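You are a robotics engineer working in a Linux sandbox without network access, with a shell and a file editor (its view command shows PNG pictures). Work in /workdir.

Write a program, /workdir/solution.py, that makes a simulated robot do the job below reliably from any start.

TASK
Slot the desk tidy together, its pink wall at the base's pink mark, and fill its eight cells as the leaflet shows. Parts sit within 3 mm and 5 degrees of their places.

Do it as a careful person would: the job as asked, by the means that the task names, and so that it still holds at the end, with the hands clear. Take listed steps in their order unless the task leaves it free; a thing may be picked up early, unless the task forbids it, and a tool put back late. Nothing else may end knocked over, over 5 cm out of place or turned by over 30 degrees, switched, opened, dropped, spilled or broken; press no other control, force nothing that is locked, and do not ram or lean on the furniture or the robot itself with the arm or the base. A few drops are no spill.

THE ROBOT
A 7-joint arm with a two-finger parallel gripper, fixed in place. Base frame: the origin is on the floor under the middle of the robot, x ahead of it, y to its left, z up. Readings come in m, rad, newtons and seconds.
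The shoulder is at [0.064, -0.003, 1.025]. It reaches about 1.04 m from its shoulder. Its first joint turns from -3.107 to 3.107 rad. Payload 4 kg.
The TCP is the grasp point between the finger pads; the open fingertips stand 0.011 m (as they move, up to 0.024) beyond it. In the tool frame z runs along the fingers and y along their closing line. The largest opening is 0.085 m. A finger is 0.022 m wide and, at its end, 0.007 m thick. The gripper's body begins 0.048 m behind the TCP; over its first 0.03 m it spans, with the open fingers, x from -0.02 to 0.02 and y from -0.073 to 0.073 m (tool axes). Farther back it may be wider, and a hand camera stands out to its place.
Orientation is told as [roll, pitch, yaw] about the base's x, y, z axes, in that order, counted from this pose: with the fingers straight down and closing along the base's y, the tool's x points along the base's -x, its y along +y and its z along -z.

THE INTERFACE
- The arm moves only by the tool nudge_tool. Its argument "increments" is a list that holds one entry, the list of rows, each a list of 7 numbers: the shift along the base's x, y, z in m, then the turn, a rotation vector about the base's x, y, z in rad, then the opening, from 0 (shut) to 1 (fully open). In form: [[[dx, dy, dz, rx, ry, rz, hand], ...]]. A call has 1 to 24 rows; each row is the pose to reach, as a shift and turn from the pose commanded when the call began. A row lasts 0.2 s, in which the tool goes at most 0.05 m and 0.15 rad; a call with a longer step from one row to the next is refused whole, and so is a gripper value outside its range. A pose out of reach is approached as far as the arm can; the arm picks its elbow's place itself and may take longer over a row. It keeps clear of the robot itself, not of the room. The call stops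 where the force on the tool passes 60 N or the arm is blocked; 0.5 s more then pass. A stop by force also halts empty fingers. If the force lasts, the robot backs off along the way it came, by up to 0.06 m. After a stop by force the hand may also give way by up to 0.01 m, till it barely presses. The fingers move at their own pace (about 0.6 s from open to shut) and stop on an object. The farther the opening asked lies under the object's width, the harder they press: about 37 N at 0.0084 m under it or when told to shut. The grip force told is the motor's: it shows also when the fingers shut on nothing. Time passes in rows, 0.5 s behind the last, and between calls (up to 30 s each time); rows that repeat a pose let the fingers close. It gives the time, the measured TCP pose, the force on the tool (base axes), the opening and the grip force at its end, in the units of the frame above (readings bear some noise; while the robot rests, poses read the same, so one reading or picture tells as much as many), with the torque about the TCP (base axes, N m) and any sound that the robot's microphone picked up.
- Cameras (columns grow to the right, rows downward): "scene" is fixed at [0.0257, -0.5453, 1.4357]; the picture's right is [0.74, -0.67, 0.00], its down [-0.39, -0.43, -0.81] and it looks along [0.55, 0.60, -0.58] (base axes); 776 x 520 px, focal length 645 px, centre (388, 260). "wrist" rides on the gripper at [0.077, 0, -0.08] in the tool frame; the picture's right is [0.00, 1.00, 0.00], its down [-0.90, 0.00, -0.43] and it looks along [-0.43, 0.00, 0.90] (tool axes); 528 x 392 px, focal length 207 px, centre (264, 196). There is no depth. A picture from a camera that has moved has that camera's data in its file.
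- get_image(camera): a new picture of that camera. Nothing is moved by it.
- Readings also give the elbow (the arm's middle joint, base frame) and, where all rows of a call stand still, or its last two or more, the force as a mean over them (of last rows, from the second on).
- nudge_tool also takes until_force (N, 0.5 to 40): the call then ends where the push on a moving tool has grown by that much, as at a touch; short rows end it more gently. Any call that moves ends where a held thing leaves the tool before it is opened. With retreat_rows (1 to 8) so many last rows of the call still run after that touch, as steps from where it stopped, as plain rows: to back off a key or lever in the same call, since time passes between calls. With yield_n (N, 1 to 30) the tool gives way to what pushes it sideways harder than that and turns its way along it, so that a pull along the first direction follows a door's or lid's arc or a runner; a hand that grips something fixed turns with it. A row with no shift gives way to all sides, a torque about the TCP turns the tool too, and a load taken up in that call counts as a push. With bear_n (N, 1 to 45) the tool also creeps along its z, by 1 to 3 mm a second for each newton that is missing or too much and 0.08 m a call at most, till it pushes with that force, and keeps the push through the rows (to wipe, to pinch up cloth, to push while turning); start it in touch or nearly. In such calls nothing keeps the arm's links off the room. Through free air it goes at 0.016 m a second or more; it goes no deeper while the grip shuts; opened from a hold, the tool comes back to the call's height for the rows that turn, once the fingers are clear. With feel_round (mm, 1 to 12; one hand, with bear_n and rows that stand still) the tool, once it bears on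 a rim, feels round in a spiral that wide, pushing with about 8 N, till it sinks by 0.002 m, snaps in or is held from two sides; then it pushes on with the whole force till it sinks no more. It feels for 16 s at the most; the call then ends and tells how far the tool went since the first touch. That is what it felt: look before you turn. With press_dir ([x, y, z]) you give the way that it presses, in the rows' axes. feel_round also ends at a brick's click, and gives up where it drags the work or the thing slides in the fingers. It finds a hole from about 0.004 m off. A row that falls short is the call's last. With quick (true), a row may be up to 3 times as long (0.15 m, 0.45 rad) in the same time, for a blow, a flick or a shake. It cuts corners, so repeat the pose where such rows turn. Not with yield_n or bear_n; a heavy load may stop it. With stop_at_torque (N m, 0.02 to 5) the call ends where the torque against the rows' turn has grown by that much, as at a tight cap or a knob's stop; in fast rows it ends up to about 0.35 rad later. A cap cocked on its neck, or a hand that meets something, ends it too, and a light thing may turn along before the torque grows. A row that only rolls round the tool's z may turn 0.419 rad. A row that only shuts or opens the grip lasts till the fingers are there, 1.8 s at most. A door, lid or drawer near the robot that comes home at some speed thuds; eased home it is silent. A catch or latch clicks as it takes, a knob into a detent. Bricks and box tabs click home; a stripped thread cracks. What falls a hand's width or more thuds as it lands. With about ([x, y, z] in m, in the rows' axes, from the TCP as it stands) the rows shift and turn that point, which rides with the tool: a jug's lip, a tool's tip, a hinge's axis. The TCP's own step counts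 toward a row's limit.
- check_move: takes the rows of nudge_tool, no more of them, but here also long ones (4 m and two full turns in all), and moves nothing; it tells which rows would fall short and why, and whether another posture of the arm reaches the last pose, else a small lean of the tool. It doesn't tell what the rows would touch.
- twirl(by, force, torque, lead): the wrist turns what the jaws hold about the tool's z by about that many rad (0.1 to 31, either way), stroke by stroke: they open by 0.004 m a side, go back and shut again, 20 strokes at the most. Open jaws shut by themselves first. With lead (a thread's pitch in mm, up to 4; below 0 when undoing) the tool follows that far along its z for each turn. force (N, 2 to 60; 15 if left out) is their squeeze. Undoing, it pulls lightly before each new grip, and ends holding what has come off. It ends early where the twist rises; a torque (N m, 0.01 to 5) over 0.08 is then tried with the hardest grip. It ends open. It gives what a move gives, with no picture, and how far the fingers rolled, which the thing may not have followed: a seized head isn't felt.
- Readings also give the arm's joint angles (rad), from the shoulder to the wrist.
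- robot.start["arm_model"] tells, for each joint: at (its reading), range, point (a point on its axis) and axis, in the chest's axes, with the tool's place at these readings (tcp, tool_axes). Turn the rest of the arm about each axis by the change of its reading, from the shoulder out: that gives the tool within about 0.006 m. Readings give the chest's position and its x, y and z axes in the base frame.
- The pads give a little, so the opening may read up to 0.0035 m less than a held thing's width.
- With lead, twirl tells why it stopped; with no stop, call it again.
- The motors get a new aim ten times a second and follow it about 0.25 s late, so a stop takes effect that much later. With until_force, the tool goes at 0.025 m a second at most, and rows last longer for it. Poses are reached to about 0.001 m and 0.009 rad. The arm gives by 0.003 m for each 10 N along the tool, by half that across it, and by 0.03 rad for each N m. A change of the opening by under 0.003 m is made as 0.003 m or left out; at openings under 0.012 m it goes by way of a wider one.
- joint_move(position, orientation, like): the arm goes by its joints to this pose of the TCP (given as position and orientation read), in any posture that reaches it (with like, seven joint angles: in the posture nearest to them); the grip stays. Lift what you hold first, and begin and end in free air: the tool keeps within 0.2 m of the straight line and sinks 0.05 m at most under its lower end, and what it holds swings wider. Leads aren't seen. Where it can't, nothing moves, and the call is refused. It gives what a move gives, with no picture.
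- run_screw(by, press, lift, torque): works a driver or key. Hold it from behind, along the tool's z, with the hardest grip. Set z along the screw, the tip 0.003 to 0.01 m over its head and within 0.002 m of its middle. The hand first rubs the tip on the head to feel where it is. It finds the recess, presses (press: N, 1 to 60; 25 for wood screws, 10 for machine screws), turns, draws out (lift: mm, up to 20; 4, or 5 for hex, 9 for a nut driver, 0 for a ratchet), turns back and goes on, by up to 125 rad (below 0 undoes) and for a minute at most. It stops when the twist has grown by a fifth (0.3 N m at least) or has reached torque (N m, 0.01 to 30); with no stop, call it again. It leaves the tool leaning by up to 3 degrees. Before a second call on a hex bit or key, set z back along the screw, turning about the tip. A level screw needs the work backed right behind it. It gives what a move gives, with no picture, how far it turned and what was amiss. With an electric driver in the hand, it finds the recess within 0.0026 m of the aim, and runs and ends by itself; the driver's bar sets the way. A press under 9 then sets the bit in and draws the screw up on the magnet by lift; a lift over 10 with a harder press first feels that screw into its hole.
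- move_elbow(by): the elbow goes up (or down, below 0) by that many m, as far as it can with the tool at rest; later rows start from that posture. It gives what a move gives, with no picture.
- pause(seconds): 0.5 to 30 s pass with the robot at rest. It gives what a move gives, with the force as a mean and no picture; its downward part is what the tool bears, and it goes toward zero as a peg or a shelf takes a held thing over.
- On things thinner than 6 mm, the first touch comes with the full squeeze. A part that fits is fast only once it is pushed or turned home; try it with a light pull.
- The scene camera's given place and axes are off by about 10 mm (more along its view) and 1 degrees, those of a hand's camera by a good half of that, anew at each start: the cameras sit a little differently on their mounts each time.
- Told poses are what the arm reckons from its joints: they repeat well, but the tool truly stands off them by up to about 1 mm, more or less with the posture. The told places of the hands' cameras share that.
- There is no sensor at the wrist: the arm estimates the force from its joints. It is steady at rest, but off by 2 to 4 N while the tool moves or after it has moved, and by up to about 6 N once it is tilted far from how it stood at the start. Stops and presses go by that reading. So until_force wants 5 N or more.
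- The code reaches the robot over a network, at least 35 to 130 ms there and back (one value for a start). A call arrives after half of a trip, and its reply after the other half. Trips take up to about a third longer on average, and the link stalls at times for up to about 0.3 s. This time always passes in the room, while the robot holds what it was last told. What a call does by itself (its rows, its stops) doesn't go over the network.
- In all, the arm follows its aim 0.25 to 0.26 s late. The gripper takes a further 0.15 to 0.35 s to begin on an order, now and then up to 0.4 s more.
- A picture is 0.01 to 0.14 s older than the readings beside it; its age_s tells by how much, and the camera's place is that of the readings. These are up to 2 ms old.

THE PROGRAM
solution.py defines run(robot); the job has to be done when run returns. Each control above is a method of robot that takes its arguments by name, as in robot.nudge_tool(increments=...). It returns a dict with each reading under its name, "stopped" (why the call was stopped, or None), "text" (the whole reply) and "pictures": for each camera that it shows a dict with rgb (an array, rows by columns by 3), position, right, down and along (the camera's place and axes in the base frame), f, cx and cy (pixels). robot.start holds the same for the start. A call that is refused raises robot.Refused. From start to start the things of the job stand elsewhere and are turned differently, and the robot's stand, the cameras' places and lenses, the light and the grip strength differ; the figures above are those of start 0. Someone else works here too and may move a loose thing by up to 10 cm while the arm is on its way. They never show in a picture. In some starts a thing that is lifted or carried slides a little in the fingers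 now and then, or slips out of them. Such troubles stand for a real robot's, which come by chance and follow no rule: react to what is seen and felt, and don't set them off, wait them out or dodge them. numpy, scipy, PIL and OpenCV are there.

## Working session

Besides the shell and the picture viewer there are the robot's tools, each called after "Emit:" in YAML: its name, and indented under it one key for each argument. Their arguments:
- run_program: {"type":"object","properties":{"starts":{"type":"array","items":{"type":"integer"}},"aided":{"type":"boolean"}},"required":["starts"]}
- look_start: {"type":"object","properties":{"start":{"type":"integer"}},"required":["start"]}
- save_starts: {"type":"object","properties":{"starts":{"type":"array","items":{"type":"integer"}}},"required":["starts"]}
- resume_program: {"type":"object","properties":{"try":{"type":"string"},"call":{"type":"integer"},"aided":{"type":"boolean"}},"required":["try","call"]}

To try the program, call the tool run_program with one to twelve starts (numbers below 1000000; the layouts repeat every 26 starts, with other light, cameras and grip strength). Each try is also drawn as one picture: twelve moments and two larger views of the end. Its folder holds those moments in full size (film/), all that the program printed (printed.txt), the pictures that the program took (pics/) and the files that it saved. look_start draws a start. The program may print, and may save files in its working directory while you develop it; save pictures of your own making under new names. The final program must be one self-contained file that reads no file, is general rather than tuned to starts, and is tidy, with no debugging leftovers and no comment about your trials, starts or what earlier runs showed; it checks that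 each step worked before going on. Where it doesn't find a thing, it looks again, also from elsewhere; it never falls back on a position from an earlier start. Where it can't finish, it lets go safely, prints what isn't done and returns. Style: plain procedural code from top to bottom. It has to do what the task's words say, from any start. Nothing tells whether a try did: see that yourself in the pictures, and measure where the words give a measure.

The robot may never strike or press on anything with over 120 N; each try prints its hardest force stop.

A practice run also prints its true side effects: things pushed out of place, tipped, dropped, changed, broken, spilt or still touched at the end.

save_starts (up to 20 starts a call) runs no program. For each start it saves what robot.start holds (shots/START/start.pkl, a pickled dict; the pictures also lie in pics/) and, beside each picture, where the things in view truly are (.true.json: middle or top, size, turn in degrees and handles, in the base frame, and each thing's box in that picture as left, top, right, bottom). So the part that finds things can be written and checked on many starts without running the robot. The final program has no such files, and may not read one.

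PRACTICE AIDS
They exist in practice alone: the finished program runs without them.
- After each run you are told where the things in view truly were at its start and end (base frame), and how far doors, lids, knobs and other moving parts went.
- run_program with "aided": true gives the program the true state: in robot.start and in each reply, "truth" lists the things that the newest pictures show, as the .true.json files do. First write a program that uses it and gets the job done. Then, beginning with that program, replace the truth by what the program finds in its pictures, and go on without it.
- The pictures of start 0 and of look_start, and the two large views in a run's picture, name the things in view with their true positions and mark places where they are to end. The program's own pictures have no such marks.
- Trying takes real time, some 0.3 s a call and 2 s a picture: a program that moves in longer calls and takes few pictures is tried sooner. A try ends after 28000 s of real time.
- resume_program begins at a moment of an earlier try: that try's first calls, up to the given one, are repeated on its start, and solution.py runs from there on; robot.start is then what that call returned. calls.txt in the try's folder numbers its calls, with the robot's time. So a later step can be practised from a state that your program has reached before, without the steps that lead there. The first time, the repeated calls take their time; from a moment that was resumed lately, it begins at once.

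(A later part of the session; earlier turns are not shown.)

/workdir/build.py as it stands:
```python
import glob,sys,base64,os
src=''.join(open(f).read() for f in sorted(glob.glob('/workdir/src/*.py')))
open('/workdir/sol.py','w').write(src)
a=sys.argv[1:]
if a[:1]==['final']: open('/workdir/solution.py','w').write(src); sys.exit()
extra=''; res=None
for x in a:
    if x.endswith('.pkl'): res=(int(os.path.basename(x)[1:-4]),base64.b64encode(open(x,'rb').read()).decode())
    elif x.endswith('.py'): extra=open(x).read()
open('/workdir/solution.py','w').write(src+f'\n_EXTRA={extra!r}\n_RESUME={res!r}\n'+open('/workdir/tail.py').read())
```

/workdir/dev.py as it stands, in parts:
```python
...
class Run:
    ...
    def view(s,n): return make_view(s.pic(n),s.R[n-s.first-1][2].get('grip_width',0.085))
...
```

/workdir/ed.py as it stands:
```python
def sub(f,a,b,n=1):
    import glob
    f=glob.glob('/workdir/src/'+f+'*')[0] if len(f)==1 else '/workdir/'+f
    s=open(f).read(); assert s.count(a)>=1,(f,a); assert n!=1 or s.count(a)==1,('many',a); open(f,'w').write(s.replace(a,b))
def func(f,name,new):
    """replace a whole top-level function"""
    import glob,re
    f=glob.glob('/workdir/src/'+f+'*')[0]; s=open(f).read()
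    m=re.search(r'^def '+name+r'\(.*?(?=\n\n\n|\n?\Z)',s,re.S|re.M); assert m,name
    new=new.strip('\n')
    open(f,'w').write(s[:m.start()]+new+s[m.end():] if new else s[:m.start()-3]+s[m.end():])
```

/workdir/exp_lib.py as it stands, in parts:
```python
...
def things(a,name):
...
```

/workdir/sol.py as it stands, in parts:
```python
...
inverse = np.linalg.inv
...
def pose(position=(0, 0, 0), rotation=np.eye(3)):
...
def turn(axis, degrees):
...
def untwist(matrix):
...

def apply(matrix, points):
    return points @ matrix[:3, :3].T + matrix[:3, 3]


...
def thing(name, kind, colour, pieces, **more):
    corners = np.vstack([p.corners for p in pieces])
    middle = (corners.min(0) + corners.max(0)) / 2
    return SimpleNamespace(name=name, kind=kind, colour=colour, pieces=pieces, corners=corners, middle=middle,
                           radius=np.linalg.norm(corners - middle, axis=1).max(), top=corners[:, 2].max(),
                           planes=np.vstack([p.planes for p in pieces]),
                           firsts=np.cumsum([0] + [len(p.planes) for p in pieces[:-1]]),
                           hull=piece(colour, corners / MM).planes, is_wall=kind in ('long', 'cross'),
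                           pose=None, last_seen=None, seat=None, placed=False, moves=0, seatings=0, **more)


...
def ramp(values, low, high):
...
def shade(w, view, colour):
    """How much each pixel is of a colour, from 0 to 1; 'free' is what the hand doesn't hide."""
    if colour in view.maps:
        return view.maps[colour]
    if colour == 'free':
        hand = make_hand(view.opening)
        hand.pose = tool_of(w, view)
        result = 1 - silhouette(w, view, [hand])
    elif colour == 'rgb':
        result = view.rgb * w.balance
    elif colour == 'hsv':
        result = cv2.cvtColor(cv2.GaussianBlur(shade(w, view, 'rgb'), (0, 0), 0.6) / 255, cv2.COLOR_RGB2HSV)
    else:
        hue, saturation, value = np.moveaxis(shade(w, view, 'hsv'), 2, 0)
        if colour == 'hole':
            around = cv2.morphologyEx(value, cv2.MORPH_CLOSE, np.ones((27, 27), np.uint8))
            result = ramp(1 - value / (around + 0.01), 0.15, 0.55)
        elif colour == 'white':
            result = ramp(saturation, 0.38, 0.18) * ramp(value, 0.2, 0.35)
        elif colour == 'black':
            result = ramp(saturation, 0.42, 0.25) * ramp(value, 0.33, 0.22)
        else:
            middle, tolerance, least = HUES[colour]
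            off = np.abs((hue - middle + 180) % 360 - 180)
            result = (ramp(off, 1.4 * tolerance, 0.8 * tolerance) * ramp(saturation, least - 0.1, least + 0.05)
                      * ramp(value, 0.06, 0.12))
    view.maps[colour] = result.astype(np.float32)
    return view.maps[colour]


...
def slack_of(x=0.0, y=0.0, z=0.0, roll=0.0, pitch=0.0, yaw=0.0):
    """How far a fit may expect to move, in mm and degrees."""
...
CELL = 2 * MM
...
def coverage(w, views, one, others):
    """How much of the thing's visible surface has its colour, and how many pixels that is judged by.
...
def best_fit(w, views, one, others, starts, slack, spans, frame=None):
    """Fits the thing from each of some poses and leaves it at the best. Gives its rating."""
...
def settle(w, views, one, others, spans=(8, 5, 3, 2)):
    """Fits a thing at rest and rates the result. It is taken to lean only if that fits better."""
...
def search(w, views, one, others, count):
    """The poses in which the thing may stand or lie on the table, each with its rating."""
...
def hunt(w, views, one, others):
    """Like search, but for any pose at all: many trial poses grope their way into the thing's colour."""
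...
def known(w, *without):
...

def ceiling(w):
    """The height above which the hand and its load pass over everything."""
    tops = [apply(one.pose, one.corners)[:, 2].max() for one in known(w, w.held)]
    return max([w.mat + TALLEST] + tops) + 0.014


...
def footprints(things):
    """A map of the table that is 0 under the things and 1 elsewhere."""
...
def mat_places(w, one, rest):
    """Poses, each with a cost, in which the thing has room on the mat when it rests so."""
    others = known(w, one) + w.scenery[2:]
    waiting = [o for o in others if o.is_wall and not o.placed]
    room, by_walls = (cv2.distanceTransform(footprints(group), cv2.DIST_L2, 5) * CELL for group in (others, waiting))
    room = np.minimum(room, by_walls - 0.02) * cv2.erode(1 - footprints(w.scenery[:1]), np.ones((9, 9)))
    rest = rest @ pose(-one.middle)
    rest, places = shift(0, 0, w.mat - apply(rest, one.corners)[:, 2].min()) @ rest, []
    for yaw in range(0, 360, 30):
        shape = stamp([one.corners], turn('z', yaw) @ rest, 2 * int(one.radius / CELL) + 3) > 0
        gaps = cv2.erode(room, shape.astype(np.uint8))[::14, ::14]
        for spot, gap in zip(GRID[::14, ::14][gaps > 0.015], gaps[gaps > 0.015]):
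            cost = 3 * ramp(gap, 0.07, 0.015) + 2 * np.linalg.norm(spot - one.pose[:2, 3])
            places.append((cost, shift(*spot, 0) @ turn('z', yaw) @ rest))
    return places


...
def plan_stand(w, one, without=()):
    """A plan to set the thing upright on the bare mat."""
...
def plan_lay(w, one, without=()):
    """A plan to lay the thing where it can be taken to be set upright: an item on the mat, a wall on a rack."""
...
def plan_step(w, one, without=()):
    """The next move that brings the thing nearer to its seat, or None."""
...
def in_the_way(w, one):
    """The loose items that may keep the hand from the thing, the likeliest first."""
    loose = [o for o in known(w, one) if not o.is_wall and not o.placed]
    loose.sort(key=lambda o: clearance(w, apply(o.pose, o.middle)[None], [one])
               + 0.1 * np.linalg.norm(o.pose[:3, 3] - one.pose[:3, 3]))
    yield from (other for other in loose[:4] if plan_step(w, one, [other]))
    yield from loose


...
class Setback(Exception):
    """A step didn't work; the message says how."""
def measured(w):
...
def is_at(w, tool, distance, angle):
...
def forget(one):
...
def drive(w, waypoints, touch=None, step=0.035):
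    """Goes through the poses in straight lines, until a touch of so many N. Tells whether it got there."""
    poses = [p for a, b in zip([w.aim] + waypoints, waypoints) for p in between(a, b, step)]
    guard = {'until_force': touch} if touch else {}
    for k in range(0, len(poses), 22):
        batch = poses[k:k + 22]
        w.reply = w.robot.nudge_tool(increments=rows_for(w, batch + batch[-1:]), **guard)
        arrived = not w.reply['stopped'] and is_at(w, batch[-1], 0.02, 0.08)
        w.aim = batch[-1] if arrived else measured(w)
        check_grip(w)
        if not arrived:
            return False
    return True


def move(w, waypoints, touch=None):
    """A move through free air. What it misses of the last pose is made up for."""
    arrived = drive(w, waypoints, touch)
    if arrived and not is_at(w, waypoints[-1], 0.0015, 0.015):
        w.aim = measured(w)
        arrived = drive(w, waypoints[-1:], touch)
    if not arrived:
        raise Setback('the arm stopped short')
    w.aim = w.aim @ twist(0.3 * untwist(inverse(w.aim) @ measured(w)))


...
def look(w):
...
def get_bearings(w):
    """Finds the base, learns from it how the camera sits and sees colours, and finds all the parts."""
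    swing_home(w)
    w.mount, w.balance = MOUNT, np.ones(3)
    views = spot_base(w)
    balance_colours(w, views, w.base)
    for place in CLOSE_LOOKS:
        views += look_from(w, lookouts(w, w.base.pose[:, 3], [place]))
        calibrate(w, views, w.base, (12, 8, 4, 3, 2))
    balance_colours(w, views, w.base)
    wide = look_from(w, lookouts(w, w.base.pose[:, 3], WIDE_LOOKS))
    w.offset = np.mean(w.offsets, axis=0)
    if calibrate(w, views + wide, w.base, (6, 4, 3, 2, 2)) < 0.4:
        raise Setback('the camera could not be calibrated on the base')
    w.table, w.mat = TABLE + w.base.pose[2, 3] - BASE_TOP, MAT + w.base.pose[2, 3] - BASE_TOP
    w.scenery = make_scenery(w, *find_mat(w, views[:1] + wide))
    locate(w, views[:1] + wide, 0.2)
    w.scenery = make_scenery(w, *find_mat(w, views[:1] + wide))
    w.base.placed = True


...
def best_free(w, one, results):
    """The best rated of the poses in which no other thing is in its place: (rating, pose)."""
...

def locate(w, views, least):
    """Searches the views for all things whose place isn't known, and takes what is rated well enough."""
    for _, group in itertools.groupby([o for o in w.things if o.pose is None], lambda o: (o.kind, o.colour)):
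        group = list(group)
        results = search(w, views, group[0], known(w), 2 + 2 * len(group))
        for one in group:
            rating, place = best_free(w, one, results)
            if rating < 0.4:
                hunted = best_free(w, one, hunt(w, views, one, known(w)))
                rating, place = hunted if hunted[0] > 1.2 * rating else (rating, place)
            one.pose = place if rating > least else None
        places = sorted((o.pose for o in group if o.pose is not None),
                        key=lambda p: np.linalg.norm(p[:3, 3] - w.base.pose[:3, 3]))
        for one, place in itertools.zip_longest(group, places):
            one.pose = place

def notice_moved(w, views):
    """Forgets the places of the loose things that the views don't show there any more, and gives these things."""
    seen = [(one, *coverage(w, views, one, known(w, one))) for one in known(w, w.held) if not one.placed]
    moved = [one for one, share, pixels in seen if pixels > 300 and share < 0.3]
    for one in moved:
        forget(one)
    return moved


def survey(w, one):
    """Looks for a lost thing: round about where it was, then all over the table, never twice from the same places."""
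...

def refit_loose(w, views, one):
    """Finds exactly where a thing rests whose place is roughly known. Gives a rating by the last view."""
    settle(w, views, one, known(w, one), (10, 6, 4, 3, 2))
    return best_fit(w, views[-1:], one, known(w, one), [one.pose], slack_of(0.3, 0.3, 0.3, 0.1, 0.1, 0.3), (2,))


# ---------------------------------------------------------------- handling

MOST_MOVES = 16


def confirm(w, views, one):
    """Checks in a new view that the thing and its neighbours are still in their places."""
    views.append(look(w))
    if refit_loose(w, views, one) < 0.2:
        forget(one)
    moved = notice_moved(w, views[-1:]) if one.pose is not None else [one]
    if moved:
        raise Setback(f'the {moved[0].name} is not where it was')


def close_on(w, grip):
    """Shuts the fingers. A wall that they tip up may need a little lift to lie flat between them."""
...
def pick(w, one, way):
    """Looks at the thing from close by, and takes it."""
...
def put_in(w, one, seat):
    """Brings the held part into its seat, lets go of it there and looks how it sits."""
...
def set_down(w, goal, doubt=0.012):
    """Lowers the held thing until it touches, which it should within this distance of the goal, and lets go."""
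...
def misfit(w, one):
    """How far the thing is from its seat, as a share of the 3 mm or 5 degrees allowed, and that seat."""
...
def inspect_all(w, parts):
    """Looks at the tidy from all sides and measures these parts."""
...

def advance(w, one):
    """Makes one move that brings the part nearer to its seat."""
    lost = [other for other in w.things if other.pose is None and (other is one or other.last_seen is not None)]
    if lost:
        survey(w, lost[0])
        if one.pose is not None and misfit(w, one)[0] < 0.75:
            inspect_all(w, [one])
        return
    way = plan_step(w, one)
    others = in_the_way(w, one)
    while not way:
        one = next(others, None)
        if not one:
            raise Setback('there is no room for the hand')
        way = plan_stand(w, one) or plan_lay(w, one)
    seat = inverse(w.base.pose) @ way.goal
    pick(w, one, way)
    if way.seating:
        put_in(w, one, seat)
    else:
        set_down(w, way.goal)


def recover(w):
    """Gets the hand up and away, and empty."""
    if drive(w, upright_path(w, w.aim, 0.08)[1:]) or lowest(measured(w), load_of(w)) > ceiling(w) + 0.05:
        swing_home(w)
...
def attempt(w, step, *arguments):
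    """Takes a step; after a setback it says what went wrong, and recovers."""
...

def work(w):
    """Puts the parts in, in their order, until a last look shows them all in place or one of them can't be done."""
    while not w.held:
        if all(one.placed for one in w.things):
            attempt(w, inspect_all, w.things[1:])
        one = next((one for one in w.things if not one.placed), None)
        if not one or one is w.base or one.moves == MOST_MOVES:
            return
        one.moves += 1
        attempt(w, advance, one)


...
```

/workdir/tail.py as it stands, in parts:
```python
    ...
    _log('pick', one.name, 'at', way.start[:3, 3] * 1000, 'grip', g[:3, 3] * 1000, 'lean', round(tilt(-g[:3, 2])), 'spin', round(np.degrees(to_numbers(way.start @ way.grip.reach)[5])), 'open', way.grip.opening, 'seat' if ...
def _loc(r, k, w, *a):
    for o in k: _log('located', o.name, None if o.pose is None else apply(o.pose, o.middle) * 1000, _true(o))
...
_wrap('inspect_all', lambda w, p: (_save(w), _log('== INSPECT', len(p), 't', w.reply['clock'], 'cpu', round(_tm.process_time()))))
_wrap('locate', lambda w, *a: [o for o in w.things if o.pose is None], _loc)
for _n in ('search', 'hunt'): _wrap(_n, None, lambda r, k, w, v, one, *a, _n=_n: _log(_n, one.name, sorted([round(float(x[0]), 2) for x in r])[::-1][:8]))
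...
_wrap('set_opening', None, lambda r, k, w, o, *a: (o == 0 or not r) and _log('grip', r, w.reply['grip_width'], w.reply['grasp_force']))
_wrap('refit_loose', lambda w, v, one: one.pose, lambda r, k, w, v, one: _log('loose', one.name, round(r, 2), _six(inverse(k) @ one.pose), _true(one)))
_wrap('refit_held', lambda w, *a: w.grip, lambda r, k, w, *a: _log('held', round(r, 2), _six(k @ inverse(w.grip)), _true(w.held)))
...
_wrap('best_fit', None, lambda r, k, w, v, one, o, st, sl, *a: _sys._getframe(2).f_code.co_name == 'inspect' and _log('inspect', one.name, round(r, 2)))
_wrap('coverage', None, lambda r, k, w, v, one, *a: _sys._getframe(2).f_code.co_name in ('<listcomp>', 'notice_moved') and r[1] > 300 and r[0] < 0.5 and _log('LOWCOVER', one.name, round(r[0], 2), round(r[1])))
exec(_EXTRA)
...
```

View /workdir/v/m.png

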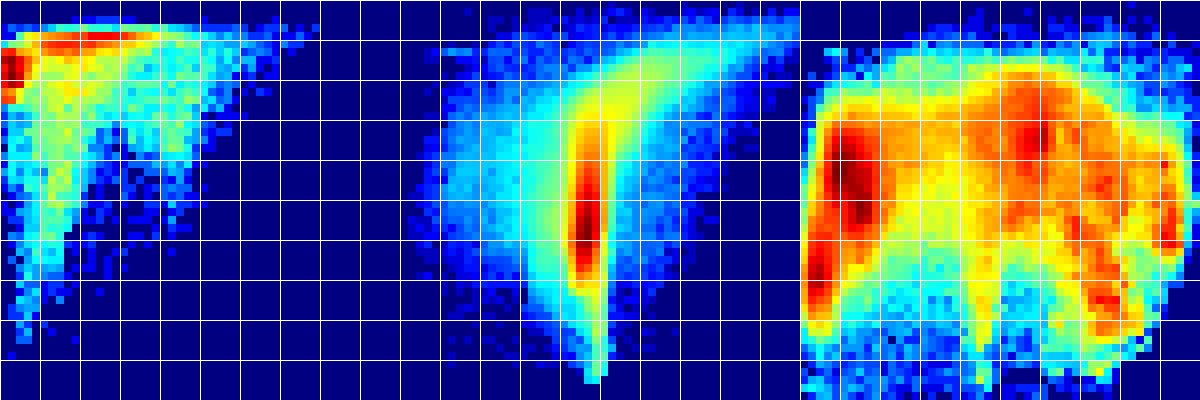

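```bash
cd /workdir; cat > /tmp/e2.py <<'EOF'
import sys; sys.path.insert(0,'/workdir')
from ed import *
sub('b',"result = ramp(saturation, 0.42, 0.25) * ramp(value, 0.33, 0.22)","result = ramp(saturation, 0.65, 0.5) * ramp(value + 0.28 * saturation, 0.36, 0.28)")
sub('a',"pose=None, last_seen=None, seat=None, placed=False, moves=0, seatings=0, **more)","pose=None, last_seen=None, seat=None, placed=False, moves=0, seatings=0, doubts=0, **more)")
sub('a','''def apply(matrix, points):''','''def is_near(first, second, distance, angle):
    miss = untwist(inverse(first) @ second)
    return np.linalg.norm(miss[:3]) < distance and np.linalg.norm(miss[3:]) < angle


def apply(matrix, points):''')
func('d','is_at','')
sub('d',"is_at(w, batch[-1], 0.02, 0.08)","is_near(batch[-1], measured(w), 0.02, 0.08)")
sub('d',"is_at(w, waypoints[-1], 0.0015, 0.015)","is_near(waypoints[-1], measured(w), 0.0015, 0.015)")
sub('c','''    waiting = [o for o in others if o.is_wall and not o.placed]
    room, by_walls = (cv2.distanceTransform(footprints(group), cv2.DIST_L2, 5) * CELL for group in (others, waiting))
    room = np.minimum(room, by_walls - 0.02) * cv2.erode(1 - footprints(w.scenery[:1]), np.ones((9, 9)))
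''','''    waiting = [o for o in known(w, one) if o is next_part(w) or (o.is_wall and not o.placed)]
    room, spare = (cv2.distanceTransform(footprints(group), cv2.DIST_L2, 5) * CELL for group in (others, waiting))
    room = np.minimum(room, spare - 0.02) * cv2.erode(1 - footprints(w.scenery[:1]), np.ones((9, 9)))
''')
sub('c','''def ceiling(w):''','''def next_part(w):
    return next((one for one in w.things if not one.placed), None)


def ceiling(w):''')
sub('c','''    yield from loose
''','''    yield from sorted(loose[:5], key=lambda o: o.moves)
''')
func('e','locate','''
def locate(w, views, least, any_pose):
    """Searches the views for all things whose place isn't known, and takes what is rated well enough."""
    for _, group in itertools.groupby([o for o in w.things if o.pose is None], lambda o: (o.kind, o.colour)):
        group = list(group)
        results = search(w, views, group[0], known(w), 2 + 2 * len(group))
        for one in group:
            rating, place = best_free(w, one, results)
            if any_pose and rating < 0.4:
                hunted = best_free(w, one, hunt(w, views, one, known(w)))
                rating, place = hunted if hunted[0] > 1.3 * rating else (rating, place)
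            one.pose = place if rating > least else None
        places = sorted((o.pose for o in group if o.pose is not None),
                        key=lambda p: np.linalg.norm(p[:3, 3] - w.base.pose[:3, 3]))
        for one, place in itertools.zip_longest(group, places):
            one.pose = place
''')
sub('e',"locate(w, views[:1] + wide, 0.2)","locate(w, views[:1] + wide, 0.2, any_pose=False)")
sub('e',"locate(w, views, least)\n","locate(w, views, least, any_pose=True)\n")
func('e','notice_moved','''
def notice_moved(w, views):
    """Forgets the places of the loose things that the views don't show there any more, and gives these things."""
    seen = [(one, *coverage(w, views, one, known(w, one))) for one in known(w) if not one.placed and one.doubts < 3]
    moved = [one for one, share, pixels in seen if pixels > 300 and share < 0.25]
    for one in moved:
        one.doubts += 1
        forget(one)
    return moved
''')
func('e','refit_loose','''
def refit_loose(w, views, one):
    """Finds exactly where a thing rests whose place is roughly known. Gives a rating by the last view."""
    tried = []
    for one.pose in [one.pose, one.pose @ turn('z', 180)][:2 if one.kind == 'cross' else 1]:
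        tried.append((settle(w, views, one, known(w, one), (10, 6, 4, 3, 2)), one.pose))
    best = max(tried, key=lambda t: t[0])[1]
    return best_fit(w, views[-1:], one, known(w, one), [best], slack_of(0.3, 0.3, 0.3, 0.1, 0.1, 0.3), (2,))
''')
func('f','confirm','''
def confirm(w, views, one):
    """Checks in a new view that the thing and its neighbours are still in their places."""
    views.append(look(w))
    expected = one.pose
    if refit_loose(w, views, one) < 0.2 or not is_near(expected, one.pose, 0.012, 0.3):
        forget(one)
    moved = notice_moved(w, views[-1:]) if one.pose is not None else [one]
    if moved:
        raise Setback(f'the {moved[0].name} is not where it was')
''')
func('f','advance','''
def advance(w, one):
    """Makes one move that brings the part nearer to its seat."""
    one.moves += 1
    if one.moves % 5 == 0 and one.pose is not None:
        forget(one)
    lost = [other for other in w.things if other.pose is None and (other is one or other.last_seen is not None)]
    if lost:
        survey(w, lost[0])
        if one.pose is not None and misfit(w, one)[0] < 0.75:
            inspect_all(w, [one])
        return
    way, others = plan_step(w, one), in_the_way(w, one)
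    while not way:
        one = next(others, None)
        if not one:
            raise Setback('there is no room for the hand')
        one.moves += 1
        way = plan_stand(w, one) or plan_lay(w, one)
    seat = inverse(w.base.pose) @ way.goal
    pick(w, one, way)
    if way.seating:
        put_in(w, one, seat)
    else:
        set_down(w, way.goal)
''')
func('f','work','''
def work(w):
    """Puts the parts in, in their order, until a last look shows them all in place or one of them can't be done."""
    while not w.held:
        if not next_part(w):
            attempt(w, inspect_all, w.things[1:])
        one = next_part(w)
        if not one or one is w.base or one.moves >= MOST_MOVES:
            return
        attempt(w, advance, one)
''')
sub('f','MOST_MOVES = 16','MOST_MOVES = 20')
sub('tail.py',"lambda w, *a: [o for o in w.things if o.pose is None], _loc)","lambda w, *a, **k: [o for o in w.things if o.pose is None], _loc)")
sub('tail.py',"def _loc(r, k, w, *a):","def _loc(r, k, w, *a, **kw):")
EOF
python /tmp/e2.py; python build.py
cat > st.py <<'EOF'
import re,sys,glob,numpy as np
def nums(s): return np.array([float(x) for x in s.split()])
for d in sorted(sum([glob.glob(f'runs/{a}*') for a in sys.argv[1:]],[])):
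    print('##',d); cur=''; fin=False; worst=(0,'')
    for l in open(d+'/log.txt'):
        l=re.sub(' +',' ',l.rstrip()); show=False
        if 'ADVANCE' in l: cur=' '.join(l.split()[3:6]).replace(' t','')
        m=re.search(r'held ([\d.]+) \[(.*?)\]',l)
        if m:
            v=nums(m[2]); show=np.abs(v[:3]).max()>2.5 or np.abs(v[3:]).max()>2 or float(m[1])<0.25
            e=re.search(r'err\[(.*?)\]',l)
            if e and np.abs(nums(e[1])*[1,1,.7]).max()>2.3: show=True
        m=re.search(r'loose .*? ([\d.]+) \[(.*?)\]',l)
        if m: v=nums(m[2]); show=np.abs(v[:3]).max()>6 or float(m[1])<0.3
        m=re.search(r'tidy ([\d.]+) \[(.*?)\]',l)
        if m: show=(0<float(m[1])<0.35 or np.abs(nums(m[2])).max()>3.5)
        m=re.search(r'inspect .* ([\d.]+)$',l)
        if m: show=float(m[1])<0.25
        m=re.search(r'misfit .*? ([\d.]+) \[',l)
        if m: show=0.6<float(m[1])<5
        m=re.search(r'LOWCOVER .* ([\d.]+) \d+',l)
        if m: show=float(m[1])<0.35
        m=re.search(r'insert (-?[\d.]+)',l)
        if m: show=abs(float(m[1]))>2.5
        if re.search('SETBACK|NOT IN|ASIDE|REFUSED|Traceback|Error|grip False|TEXT',l) or (('located' in l or 'hunt' in l or 'search' in l) and cur) or ('located' in l and 'None' in l): show=True
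        if 'STOP' in l and 'as much as was asked' not in l and 'left' not in l: show=True
        if show: print(cur,'|',l[:140])
    print('   end',l[:100])
EOF
```

```text
(no output)
```

Emit:
run_program:
  starts: [0,2,4,7]
  aided: true

```text
start 0: the program ran to its end; ended at 1227 s after 628 calls; force stops 0; side effects: tidy stick on the floor; picture: runs/022_start0/film.png
truly, at the start (base frame, m): long pink wall middle [0.66, 0.445, 0.77], turned -90.0 degrees; long yellow wall middle [0.71, 0.445, 0.776], turned -90.0 degrees; long teal wall middle [0.76, 0.445, 0.782], turned -90.0 degrees; white cross wall middle [0.71, -0.025, 0.779], turned -90.0 degrees; white cross wall middle [0.71, -0.075, 0.779], turned -90.0 degrees; white cross wall middle [0.71, -0.125, 0.779], turned -90.0 degrees; white cross wall middle [0.71, -0.175, 0.779], turned -90.0 degrees; white cross wall middle [0.71, -0.225, 0.779], turned -90.0 degrees; green glue bottle middle [0.502, -0.096, 0.803], turned -174.0 degrees; orange crayon box middle [0.612, 0.441, 0.796], turned -40.0 degrees; purple glitter tube middle [0.48, 0.489, 0.796], turned 120.0 degrees; blue chalk box middle [0.572, -0.343, 0.758], turned 86.0 degrees; red poster paint pot middle [0.508, -0.186, 0.782], turned 123.0 degrees; black clip box middle [0.614, -0.134, 0.782], turned -11.0 degrees; yellow poster paint pot middle [0.413, 0.331, 0.758], turned -85.0 degrees; teal glue stick middle [0.616, 0.368, 0.787], turned 123.0 degrees
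truly, at the end (base frame, m): long pink wall middle [0.584, 0.16, 0.776], turned -90.0 degrees; long yellow wall middle [0.632, 0.16, 0.782], turned -90.0 degrees; long teal wall middle [0.68, 0.161, 0.788], turned -90.0 degrees; white cross wall middle [0.633, 0.161, 0.794], turned -90.0 degrees; white cross wall middle [0.632, 0.257, 0.794], turned -90.0 degrees; white cross wall middle [0.633, 0.065, 0.794], turned -90.0 degrees; white cross wall middle [0.632, 0.209, 0.794], turned -90.0 degrees; white cross wall middle [0.633, 0.113, 0.794], turned -90.0 degrees; green glue bottle middle [0.655, 0.232, 0.818], turned -151.0 degrees; orange crayon box middle [0.657, 0.185, 0.811], turned 0.0 degrees; purple glitter tube middle [0.657, 0.137, 0.811], turned 126.0 degrees; blue chalk box middle [0.657, 0.089, 0.808], turned 1.0 degrees; red poster paint pot middle [0.61, 0.231, 0.797], turned 99.0 degrees; black clip box middle [0.609, 0.185, 0.797], turned 0.0 degrees; yellow poster paint pot middle [0.612, 0.14, 0.797], turned 122.0 degrees; teal glue stick middle [0.587, 0.614, 0.016], turned 47.0 degrees
Setback: the cross wall 3 has shifted in the fingers.
Setback: the cross wall 3 is not where it was.
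Setback: the teal stick slipped out of the fingers.
Not in place: yellow pot, teal stick.

start 2: the program ran to its end; ended at 430 s after 237 calls; force stops 0; side effects: tidy cross4 is still touched; picture: runs/022_start2/film.png
truly, at the start (base frame, m): long pink wall middle [0.61, 0.395, 0.77], turned -90.0 degrees; long yellow wall middle [0.66, 0.395, 0.776], turned -90.0 degrees; long teal wall middle [0.71, 0.395, 0.782], turned -90.0 degrees; white cross wall middle [0.66, -0.075, 0.779], turned -90.0 degrees; white cross wall middle [0.66, -0.125, 0.779], turned -90.0 degrees; white cross wall middle [0.66, -0.175, 0.779], turned -90.0 degrees; white cross wall middle [0.66, -0.225, 0.779], turned -90.0 degrees; white cross wall middle [0.66, -0.275, 0.779], turned -90.0 degrees; green glue bottle middle [0.428, -0.165, 0.803], turned -175.0 degrees; orange crayon box middle [0.527, 0.353, 0.796], turned 46.0 degrees; purple glitter tube middle [0.507, 0.459, 0.796], turned -159.0 degrees; blue chalk box middle [0.484, -0.28, 0.793], turned -112.0 degrees; red poster paint pot middle [0.402, -0.023, 0.776], turned 19.0 degrees; black clip box middle [0.561, -0.095, 0.782], turned 12.0 degrees; yellow poster paint pot middle [0.569, 0.45, 0.782], turned 146.0 degrees; teal glue stick middle [0.475, 0.258, 0.787], turned -38.0 degrees
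truly, at the end (base frame, m): long pink wall middle [0.53, 0.161, 0.776], turned -90.0 degrees; long yellow wall middle [0.578, 0.161, 0.782], turned -90.0 degrees; long teal wall middle [0.626, 0.162, 0.788], turned -90.0 degrees; white cross wall middle [0.578, 0.161, 0.794], turned -90.0 degrees; white cross wall middle [0.577, 0.257, 0.794], turned -90.0 degrees; white cross wall middle [0.578, 0.065, 0.795], turned -90.0 degrees; white cross wall middle [0.577, 0.209, 0.794], turned -90.0 degrees; white cross wall middle [0.457, 0.129, 0.811], turned 0.0 degrees; green glue bottle middle [0.428, -0.165, 0.803], turned -175.0 degrees; orange crayon box middle [0.527, 0.353, 0.796], turned 46.0 degrees; purple glitter tube middle [0.507, 0.459, 0.796], turned -159.0 degrees; blue chalk box middle [0.484, -0.28, 0.793], turned -112.0 degrees; red poster paint pot middle [0.402, -0.023, 0.776], turned 19.0 degrees; black clip box middle [0.561, -0.095, 0.782], turned 12.0 degrees; yellow poster paint pot middle [0.569, 0.45, 0.782], turned 146.0 degrees; teal glue stick middle [0.475, 0.258, 0.787], turned -38.0 degrees
Setback: the cross wall 5 has shifted in the fingers.
Setback: something is in the way of the cross wall 5.
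Setback: something is in the way of the cross wall 5.
Setback: something is in the way of the cross wall 5.
Setback: something is in the way of the cross wall 5.
Setback: something is in the way of the cross wall 5.
Setback: something is in the way of the cross wall 5.
Setback: something is in the way of the cross wall 5.
Not in place: cross wall 5, green bottle, orange box, purple tube, blue box, black box, red pot, yellow pot, teal stick.

start 4: the program ran to its end; ended at 791 s after 436 calls; force stops 0; side effects: none; picture: runs/022_start4/film.png
truly, at the start (base frame, m): long pink wall middle [0.56, 0.445, 0.77], turned -90.0 degrees; long yellow wall middle [0.61, 0.445, 0.776], turned -90.0 degrees; long teal wall middle [0.66, 0.445, 0.782], turned -90.0 degrees; white cross wall middle [0.61, -0.025, 0.779], turned -90.0 degrees; white cross wall middle [0.61, -0.075, 0.779], turned -90.0 degrees; white cross wall middle [0.61, -0.125, 0.779], turned -90.0 degrees; white cross wall middle [0.61, -0.175, 0.779], turned -90.0 degrees; white cross wall middle [0.61, -0.225, 0.779], turned -90.0 degrees; green glue bottle middle [0.477, -0.04, 0.803], turned 144.0 degrees; orange crayon box middle [0.459, 0.521, 0.796], turned 73.0 degrees; purple glitter tube middle [0.33, 0.444, 0.79], turned -143.0 degrees; blue chalk box middle [0.47, -0.248, 0.793], turned -95.0 degrees; red poster paint pot middle [0.382, -0.061, 0.782], turned 143.0 degrees; black clip box middle [0.343, 0.03, 0.776], turned -177.0 degrees; yellow poster paint pot middle [0.308, 0.505, 0.758], turned 91.0 degrees; teal glue stick middle [0.308, 0.316, 0.756], turned 89.0 degrees
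truly, at the end (base frame, m): long pink wall middle [0.484, 0.16, 0.776], turned -90.0 degrees; long yellow wall middle [0.532, 0.16, 0.782], turned -90.0 degrees; long teal wall middle [0.58, 0.16, 0.788], turned -90.0 degrees; white cross wall middle [0.532, 0.16, 0.794], turned -90.0 degrees; white cross wall middle [0.532, 0.256, 0.794], turned -90.0 degrees; white cross wall middle [0.532, 0.064, 0.794], turned -90.0 degrees; white cross wall middle [0.532, 0.208, 0.794], turned -90.0 degrees; white cross wall middle [0.532, 0.112, 0.794], turned -90.0 degrees; green glue bottle middle [0.555, 0.232, 0.818], turned 163.0 degrees; orange crayon box middle [0.557, 0.184, 0.811], turned 90.0 degrees; purple glitter tube middle [0.556, 0.136, 0.811], turned -152.0 degrees; blue chalk box middle [0.556, 0.089, 0.808], turned 0.0 degrees; red poster paint pot middle [0.508, 0.232, 0.797], turned -80.0 degrees; black clip box middle [0.509, 0.184, 0.797], turned -180.0 degrees; yellow poster paint pot middle [0.509, 0.137, 0.797], turned -177.0 degrees; teal glue stick middle [0.508, 0.087, 0.802], turned -66.0 degrees
The desk tidy is put together and filled.

start 7: the program ran to its end; ended at 908 s after 469 calls; force stops 0; side effects: none; picture: runs/022_start7/film.png
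truly, at the start (base frame, m): long pink wall middle [0.66, 0.395, 0.77], turned -90.0 degrees; long yellow wall middle [0.71, 0.395, 0.776], turned -90.0 degrees; long teal wall middle [0.76, 0.395, 0.782], turned -90.0 degrees; white cross wall middle [0.71, -0.075, 0.779], turned -90.0 degrees; white cross wall middle [0.71, -0.125, 0.779], turned -90.0 degrees; white cross wall middle [0.71, -0.175, 0.779], turned -90.0 degrees; white cross wall middle [0.71, -0.225, 0.779], turned -90.0 degrees; white cross wall middle [0.71, -0.275, 0.779], turned -90.0 degrees; green glue bottle middle [0.44, -0.141, 0.797], turned -69.0 degrees; orange crayon box middle [0.534, 0.403, 0.796], turned -122.0 degrees; purple glitter tube middle [0.545, 0.335, 0.796], turned -3.0 degrees; blue chalk box middle [0.635, -0.385, 0.758], turned -73.0 degrees; red poster paint pot middle [0.421, -0.044, 0.758], turned -97.0 degrees; black clip box middle [0.613, -0.049, 0.782], turned -30.0 degrees; yellow poster paint pot middle [0.484, 0.32, 0.782], turned -31.0 degrees; teal glue stick middle [0.477, 0.472, 0.787], turned 17.0 degrees
truly, at the end (base frame, m): long pink wall middle [0.585, 0.109, 0.776], turned -90.0 degrees; long yellow wall middle [0.633, 0.109, 0.782], turned -90.0 degrees; long teal wall middle [0.681, 0.109, 0.788], turned -90.0 degrees; white cross wall middle [0.633, 0.109, 0.794], turned -90.0 degrees; white cross wall middle [0.633, 0.205, 0.794], turned -90.0 degrees; white cross wall middle [0.633, 0.013, 0.794], turned -90.0 degrees; white cross wall middle [0.633, 0.157, 0.794], turned -90.0 degrees; white cross wall middle [0.763, -0.275, 0.779], turned -90.0 degrees; green glue bottle middle [0.44, -0.141, 0.797], turned -69.0 degrees; orange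 crayon box middle [0.57, 0.444, 0.796], turned -120.0 degrees; purple glitter tube middle [0.545, 0.335, 0.796], turned -3.0 degrees; blue chalk box middle [0.635, -0.385, 0.758], turned -73.0 degrees; red poster paint pot middle [0.543, -0.257, 0.764], turned -63.0 degrees; black clip box middle [0.613, -0.049, 0.782], turned -30.0 degrees; yellow poster paint pot middle [0.484, 0.32, 0.782], turned -31.0 degrees; teal glue stick middle [0.477, 0.472, 0.787], turned 17.0 degrees
Setback: the arm stopped short.
Setback: the cross wall 5 slipped out of the fingers.
Setback: the cross wall 5 is not where it was.
Setback: the cross wall 5 is not where it was.
Setback: the cross wall 5 is not where it was.
Setback: the cross wall 5 is not where it was.
Setback: the cross wall 5 is not where it was.
Setback: the cross wall 5 is not where it was.
Not in place: cross wall 5, green bottle, orange box, purple tube, blue box, black box, red pot, yellow pot, teal stick.
```

```bash
cd /workdir; python st.py 022 | cut -c1-165 | awk '{k=$0; gsub(/[0-9.-]+/,"",k); c[k]++; if (c[k]<=3 || /##/) print}'
```

```text
## runs/022_start0
pink wall |  34 held 0.63 [-0.2 0.1 -4.1 0. -0.7 0. ] err[-1.7 -0.6 -3.3] tilt 0.8/0 yaw 29.8/-60.0
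cross wall 1 |  114 held 0.82 [ 1.2 0. -1.8 -0. -2.3 -0. ] err[-0.5 -0.1 -0.1] tilt 2.3/2 yaw 0.6/-89.0
cross wall 3 |  160 held 0.02 [ 0. -0. 0. 0. 0. 0.] err[-10. 0.3 29.1] tilt 0.0/40 yaw 0.4/-90.0
cross wall 3 |  160 SETBACK the cross wall 3 has shifted in the fingers
cross wall 3 |  162 ASIDE
cross wall 3 |  165 held 0.06 [ 0. -0. 0. 0. 0. 0.] err[-9. 5.2 29.2] tilt 0.3/40 yaw -29.8/-120.0
cross wall 3 |  170 loose cross wall 3 0.45 [25.7 -0.1 0. 0. -0. 0.2] err[-15.7 9.2 0.4] tilt 0.0/0 yaw -29.5/-119.0
cross wall 3 |  170 SETBACK the cross wall 3 is not where it was
cross wall 3 |  182 search cross wall 3 [0.7, 0.7, 0.33, 0.25, 0.25, 0.25, 0.17, 0.12]
cross wall 3 |  182 located cross wall 3 [580.2 -28.1 779.9] err[ 0.2 -0.1 0.9] tilt 0.0/0 yaw -29.4/-119.0
black box |  361 held 0.65 [-1. 0.2 -1.6 0.1 -1. 0.1] err[-2.4 0.5 -2.6] tilt 0.9/0 yaw 0.7/1.0
red pot |  380 held 0.38 [-2.4 -0.1 -0.2 -0.1 2.6 0. ] err[-1.9 1.2 -1.4] tilt 2.7/1 yaw -44.2/101.0
red pot |  390 misfit red pot 0.71 [ 2. 0.3 -0.9 -0. 0.5 -0.2] err[-0.9 0.3 -1. ] tilt 0.5/0 yaw -44.8/99.0
yellow pot |  414 held 0.36 [-6.9 0.1 -1.9 0. 5.2 -0. ] err[-2.8 -2.5 -3.4] tilt 5.2/1 yaw 50.5/123.0
yellow pot |  422 misfit yellow pot 1.21 [ 3.4 0. -2. 0.3 2.1 0.1] err[-1.7 -0.8 -2.1] tilt 2.1/0 yaw 50.5/122.0
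yellow pot |  431 held 0.62 [-0.5 0.1 2.4 0. 2.5 0. ] err[-1.2 -0.4 -0.3] tilt 2.5/0 yaw 30.0/116.0
yellow pot |  454 search yellow pot [0.39, 0.08, 0.04, 0.04, 0.04, 0.03, 0.01, 0.01]
yellow pot |  454 hunt yellow pot [0.45, 0.44]
yellow pot |  454 located yellow pot [611.7 141. 795.3] err[-0.3 1. -1.7] tilt 1.2/0 yaw 2.3/122.0
yellow pot |  454 misfit yellow pot 1.96 [ 3.6 4.5 -1.6 1.2 0.2 1.9] err[-0.3 1. -1.7] tilt 1.2/0 yaw 2.3/122.0
yellow pot |  508 search yellow pot [0.33, 0.04, 0.04, 0.02, 0.02, 0.01, 0.01, 0.01]
yellow pot |  508 hunt yellow pot [0.44, 0.44, 0.44, 0.43]
yellow pot |  508 located yellow pot [611.7 140.4 796.2] err[-0.3 0.4 -0.8] tilt 0.0/0 yaw 156.6/122.0
yellow pot |  508 misfit yellow pot 1.75 [-1.7 -4.9 -0.8 -0. -0. 1.1] err[-0.3 0.4 -0.8] tilt 0.0/0 yaw 156.6/122.0
yellow pot |  562 search yellow pot [0.05, 0.04, 0.04, 0.03, 0.03, 0.02, 0.02, 0.02]
yellow pot |  562 hunt yellow pot [0.54, 0.45, 0.43, 0.43]
yellow pot |  562 located yellow pot [619.6 139.6 798.3] err[ 7.6 -0.4 1.3] tilt 16.8/0 yaw -45.0/122.0
yellow pot |  562 misfit yellow pot 3.98 [ 6.1 10.2 1.3 10.8 -12.8 0.7] err[ 7.6 -0.4 1.3] tilt 16.8/0 yaw -45.0/122.0
yellow pot |  592 SETBACK the teal stick slipped out of the fingers
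yellow pot |  604 search teal stick [0.02, 0.01]
yellow pot |  604 hunt teal stick [0.04, 0.03, 0.03, 0.0]
yellow pot |  604 located teal stick None
yellow pot |  616 search teal stick [0.01, 0.01, 0.01, 0.01, 0.01, 0.01, 0.0, 0.0]
yellow pot |  616 hunt teal stick [0.04, 0.04, 0.02, 0.0]
yellow pot |  616 located teal stick None
yellow pot |  616 misfit yellow pot 3.95 [ 6. 10.2 1.3 10.8 -12.8 0.8] err[ 7.6 -0.4 1.3] tilt 16.8/0 yaw -45.0/122.0
yellow pot |  626 hunt yellow pot [0.57, 0.41, 0.38, 0.37]
yellow pot |  626 search teal stick [0.02, 0.02, 0.02, 0.02, 0.01, 0.01, 0.01, 0.01]
yellow pot |  626 hunt teal stick [0.03, 0.02, 0.02, 0.0]
yellow pot |  626 located yellow pot [615.1 139.4 796.8] err[ 3.1 -0.6 -0.2] tilt 6.4/0 yaw -94.5/122.0
yellow pot |  626 located teal stick None
yellow pot |  626 misfit yellow pot 2.47 [-3.4 6.6 -0.1 6.4 -0.9 0.1] err[ 3.1 -0.6 -0.2] tilt 6.4/0 yaw -94.5/122.0
   end  626 RECOVER
## runs/022_start2
pink wall |  34 held 0.37 [-0.3 -0. -6.3 -0. 0. 0. ] err[-0.6 0.8 0.5] tilt 16.1/16 yaw 90.3/-90.0
pink wall |  36 held 0.38 [ 0. 0. -4. -0. 0. 0.] err[-0.1 0.7 0.5] tilt 16.1/16 yaw 90.3/-90.0
cross wall 3 |  151 held 0.3 [1. 0. 0. 0. 0. 0.] err[0.5 0.2 4.5] tilt 0.3/3 yaw 0.3/-90.0
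cross wall 3 |  153 held 0.28 [ 0. 0. 0. -0. 0. 0.] err[0.4 0.4 4.5] tilt 0.2/2 yaw 0.2/-90.0
cross wall 3 |  157 insert 2.9
cross wall 5 |  195 SETBACK the cross wall 5 has shifted in the fingers
cross wall 5 |  197 ASIDE
cross wall 5 |  200 held 0.06 [ 0. -0. 0. 0. 0. 0.] err[ -0.2 -24.4 38.4] tilt 0.3/52 yaw 90.2/0.0
cross wall 5 |  201 SETBACK something is in the way of the cross wall 5
cross wall 5 |  203 ASIDE
cross wall 5 |  206 held 0.04 [ 0. -0. 0. 0. 0. 0.] err[ 0.1 -24.5 38.3] tilt 0.1/51 yaw 90.2/0.0
cross wall 5 |  207 SETBACK something is in the way of the cross wall 5
cross wall 5 |  212 held 0.09 [ 0. -0. 0. 0. 0. 0.] err[ 0.4 -25.2 44.5] tilt 0.4/51 yaw 89.9/0.0
cross wall 5 |  213 SETBACK something is in the way of the cross wall 5
cross wall 5 |  230 held 0.1 [ 0. -0. 0. 0. 0. 0.] err[ -0.5 -23.4 47. ] tilt 0.1/47 yaw 90.0/0.0
   end  237 SETBACK something is in the way of the cross wall 5
## runs/022_start4
 |  25 located yellow pot None
black box |  289 loose black box 0.4 [-7.1 0.3 -0.2 -0. -0. 0.1] err[-6.5 -0. -0.4] tilt 0.0/0 yaw 2.3/-177.0
black box |  291 loose black box 0.28 [-1.2 0.3 -1. -0. 0. 0.2] err[-7.7 0.2 -1.4] tilt 0.0/0 yaw 2.5/-177.0
black box |  295 held 0.62 [ 7.4 0.1 -1.1 0. -1.1 0.1] err[-1.8 -0.5 -3.2] tilt 1.1/0 yaw 0.3/-180.0
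black box |  299 insert -2.8
yellow pot |  339 located yellow pot [309.8 504.8 759. ] err[ 1.8 -0.2 1. ] tilt 90.0/89 yaw 3.9/91.0
yellow pot |  373 held 0.44 [-1.8 -0. 2.9 -0. 3.4 0. ] err[-0.6 -0.1 0.6] tilt 3.6/0 yaw 50.2/-176.0
yellow pot |  381 misfit yellow pot 0.61 [ 1.6 -0.5 -1.4 -0.4 0.2 0.2] err[ 0.1 -0.5 -1.1] tilt 0.5/0 yaw 50.2/-177.0
teal stick |  434 misfit yellow pot 0.66 [ 1.8 -0.8 -0.7 -0.7 0. 0.2] err[ 0.6 -0.5 -0.4] tilt 0.7/0 yaw 50.2/-177.0
   end  434 RECOVER
## runs/022_start7
cross wall 1 |  104 SETBACK the arm stopped short
cross wall 1 |  114 loose cross wall 1 0.84 [-7.3 -0.4 0.2 0.1 0. -0.3] err[-0.5 -0.7 0.5] tilt 0.1/0 yaw -90.3/180.0
cross wall 2 |  151 insert 2.8
cross wall 5 |  211 SETBACK the cross wall 5 slipped out of the fingers
cross wall 5 |  223 search cross wall 5 [0.32, 0.3, 0.29, 0.27, 0.22, 0.16, 0.14, 0.05]
cross wall 5 |  223 hunt cross wall 5 [0.19, 0.19, 0.16, 0.14]
cross wall 5 |  223 located cross wall 5 None
cross wall 5 |  235 search cross wall 5 [0.33, 0.32, 0.31, 0.28, 0.27, 0.27, 0.26, 0.16]
cross wall 5 |  235 hunt cross wall 5 [0.33, 0.18, 0.17, 0.17]
cross wall 5 |  235 located cross wall 5 [472.5 -66.6 780. ] err[-160.5 -79.6 -14. ] tilt 0.1/0 yaw 89.5/-90.0
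cross wall 5 |  238 loose cross wall 5 0.28 [-12.1 1.2 0. -0. 0.1 0.2] err[-161.8 -91.6 -14. ] tilt 0.0/0 yaw 89.7/-90.0
cross wall 5 |  238 SETBACK the cross wall 5 is not where it was
cross wall 5 |  248 hunt cross wall 5 [0.0, 0.0, 0.0, 0.0]
cross wall 5 |  248 located cross wall 5 None
cross wall 5 |  260 located cross wall 5 [472. -97.7 781.3] err[-161. -110.7 -12.7] tilt 2.7/0 yaw -89.9/-90.0
cross wall 5 |  268 located cross wall 5 None
cross wall 5 |  280 located cross wall 5 [ 631.2 -313.6 778.9] err[-131.8 -38.6 -0.1] tilt 0.1/0 yaw 179.9/-90.0
cross wall 5 |  283 LOWCOVER cross wall 5 0.07 2895
cross wall 5 |  283 SETBACK the cross wall 5 is not where it was
cross wall 5 |  295 located cross wall 5 [472.7 -27.1 779.5] err[-160.3 -40.1 -14.5] tilt 0.0/0 yaw 90.2/-90.0
cross wall 5 |  300 loose cross wall 5 0.28 [-23. 0.5 -0.1 -0.1 0. -0.1] err[-162. -62.7 -14.6] tilt 0.2/0 yaw 90.2/-90.0
cross wall 5 |  322 located cross wall 5 [ 762.9 -276.2 779.4] err[-0.1 -1.2 0.4] tilt 0.1/0 yaw -0.2/-90.0
cross wall 5 |  344 located cross wall 5 [472.2 -63.3 779.8] err[-160.8 -76.3 -14.2] tilt 0.0/0 yaw 89.6/-90.0
cross wall 5 |  347 loose cross wall 5 0.27 [ -12.1 0.6 0. -0.1 0. -179.9] err[-161.5 -88.4 -14.2] tilt 0.0/0 yaw -90.2/-90.0
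cross wall 5 |  369 located cross wall 5 [ 763.2 -276.1 779.4] err[ 0.2 -1.1 0.4] tilt 0.0/0 yaw -0.1/-90.0
cross wall 5 |  374 loose cross wall 5 0.5 [ 25. -0. 0. 0. -0. -179.9] err[24.6 -0.8 0.5] tilt 0.0/0 yaw -179.9/-90.0
cross wall 5 |  423 loose cross wall 5 0.31 [ -12. -1.3 0. -0.1 -0.1 -178.9] err[-161.7 -92.5 -14.4] tilt 0.0/0 yaw 90.7/-90.0
cross wall 5 |  467 search cross wall 5 [0.38, 0.36, 0.33, 0.33, 0.25, 0.24]
   end  467 RECOVER
```

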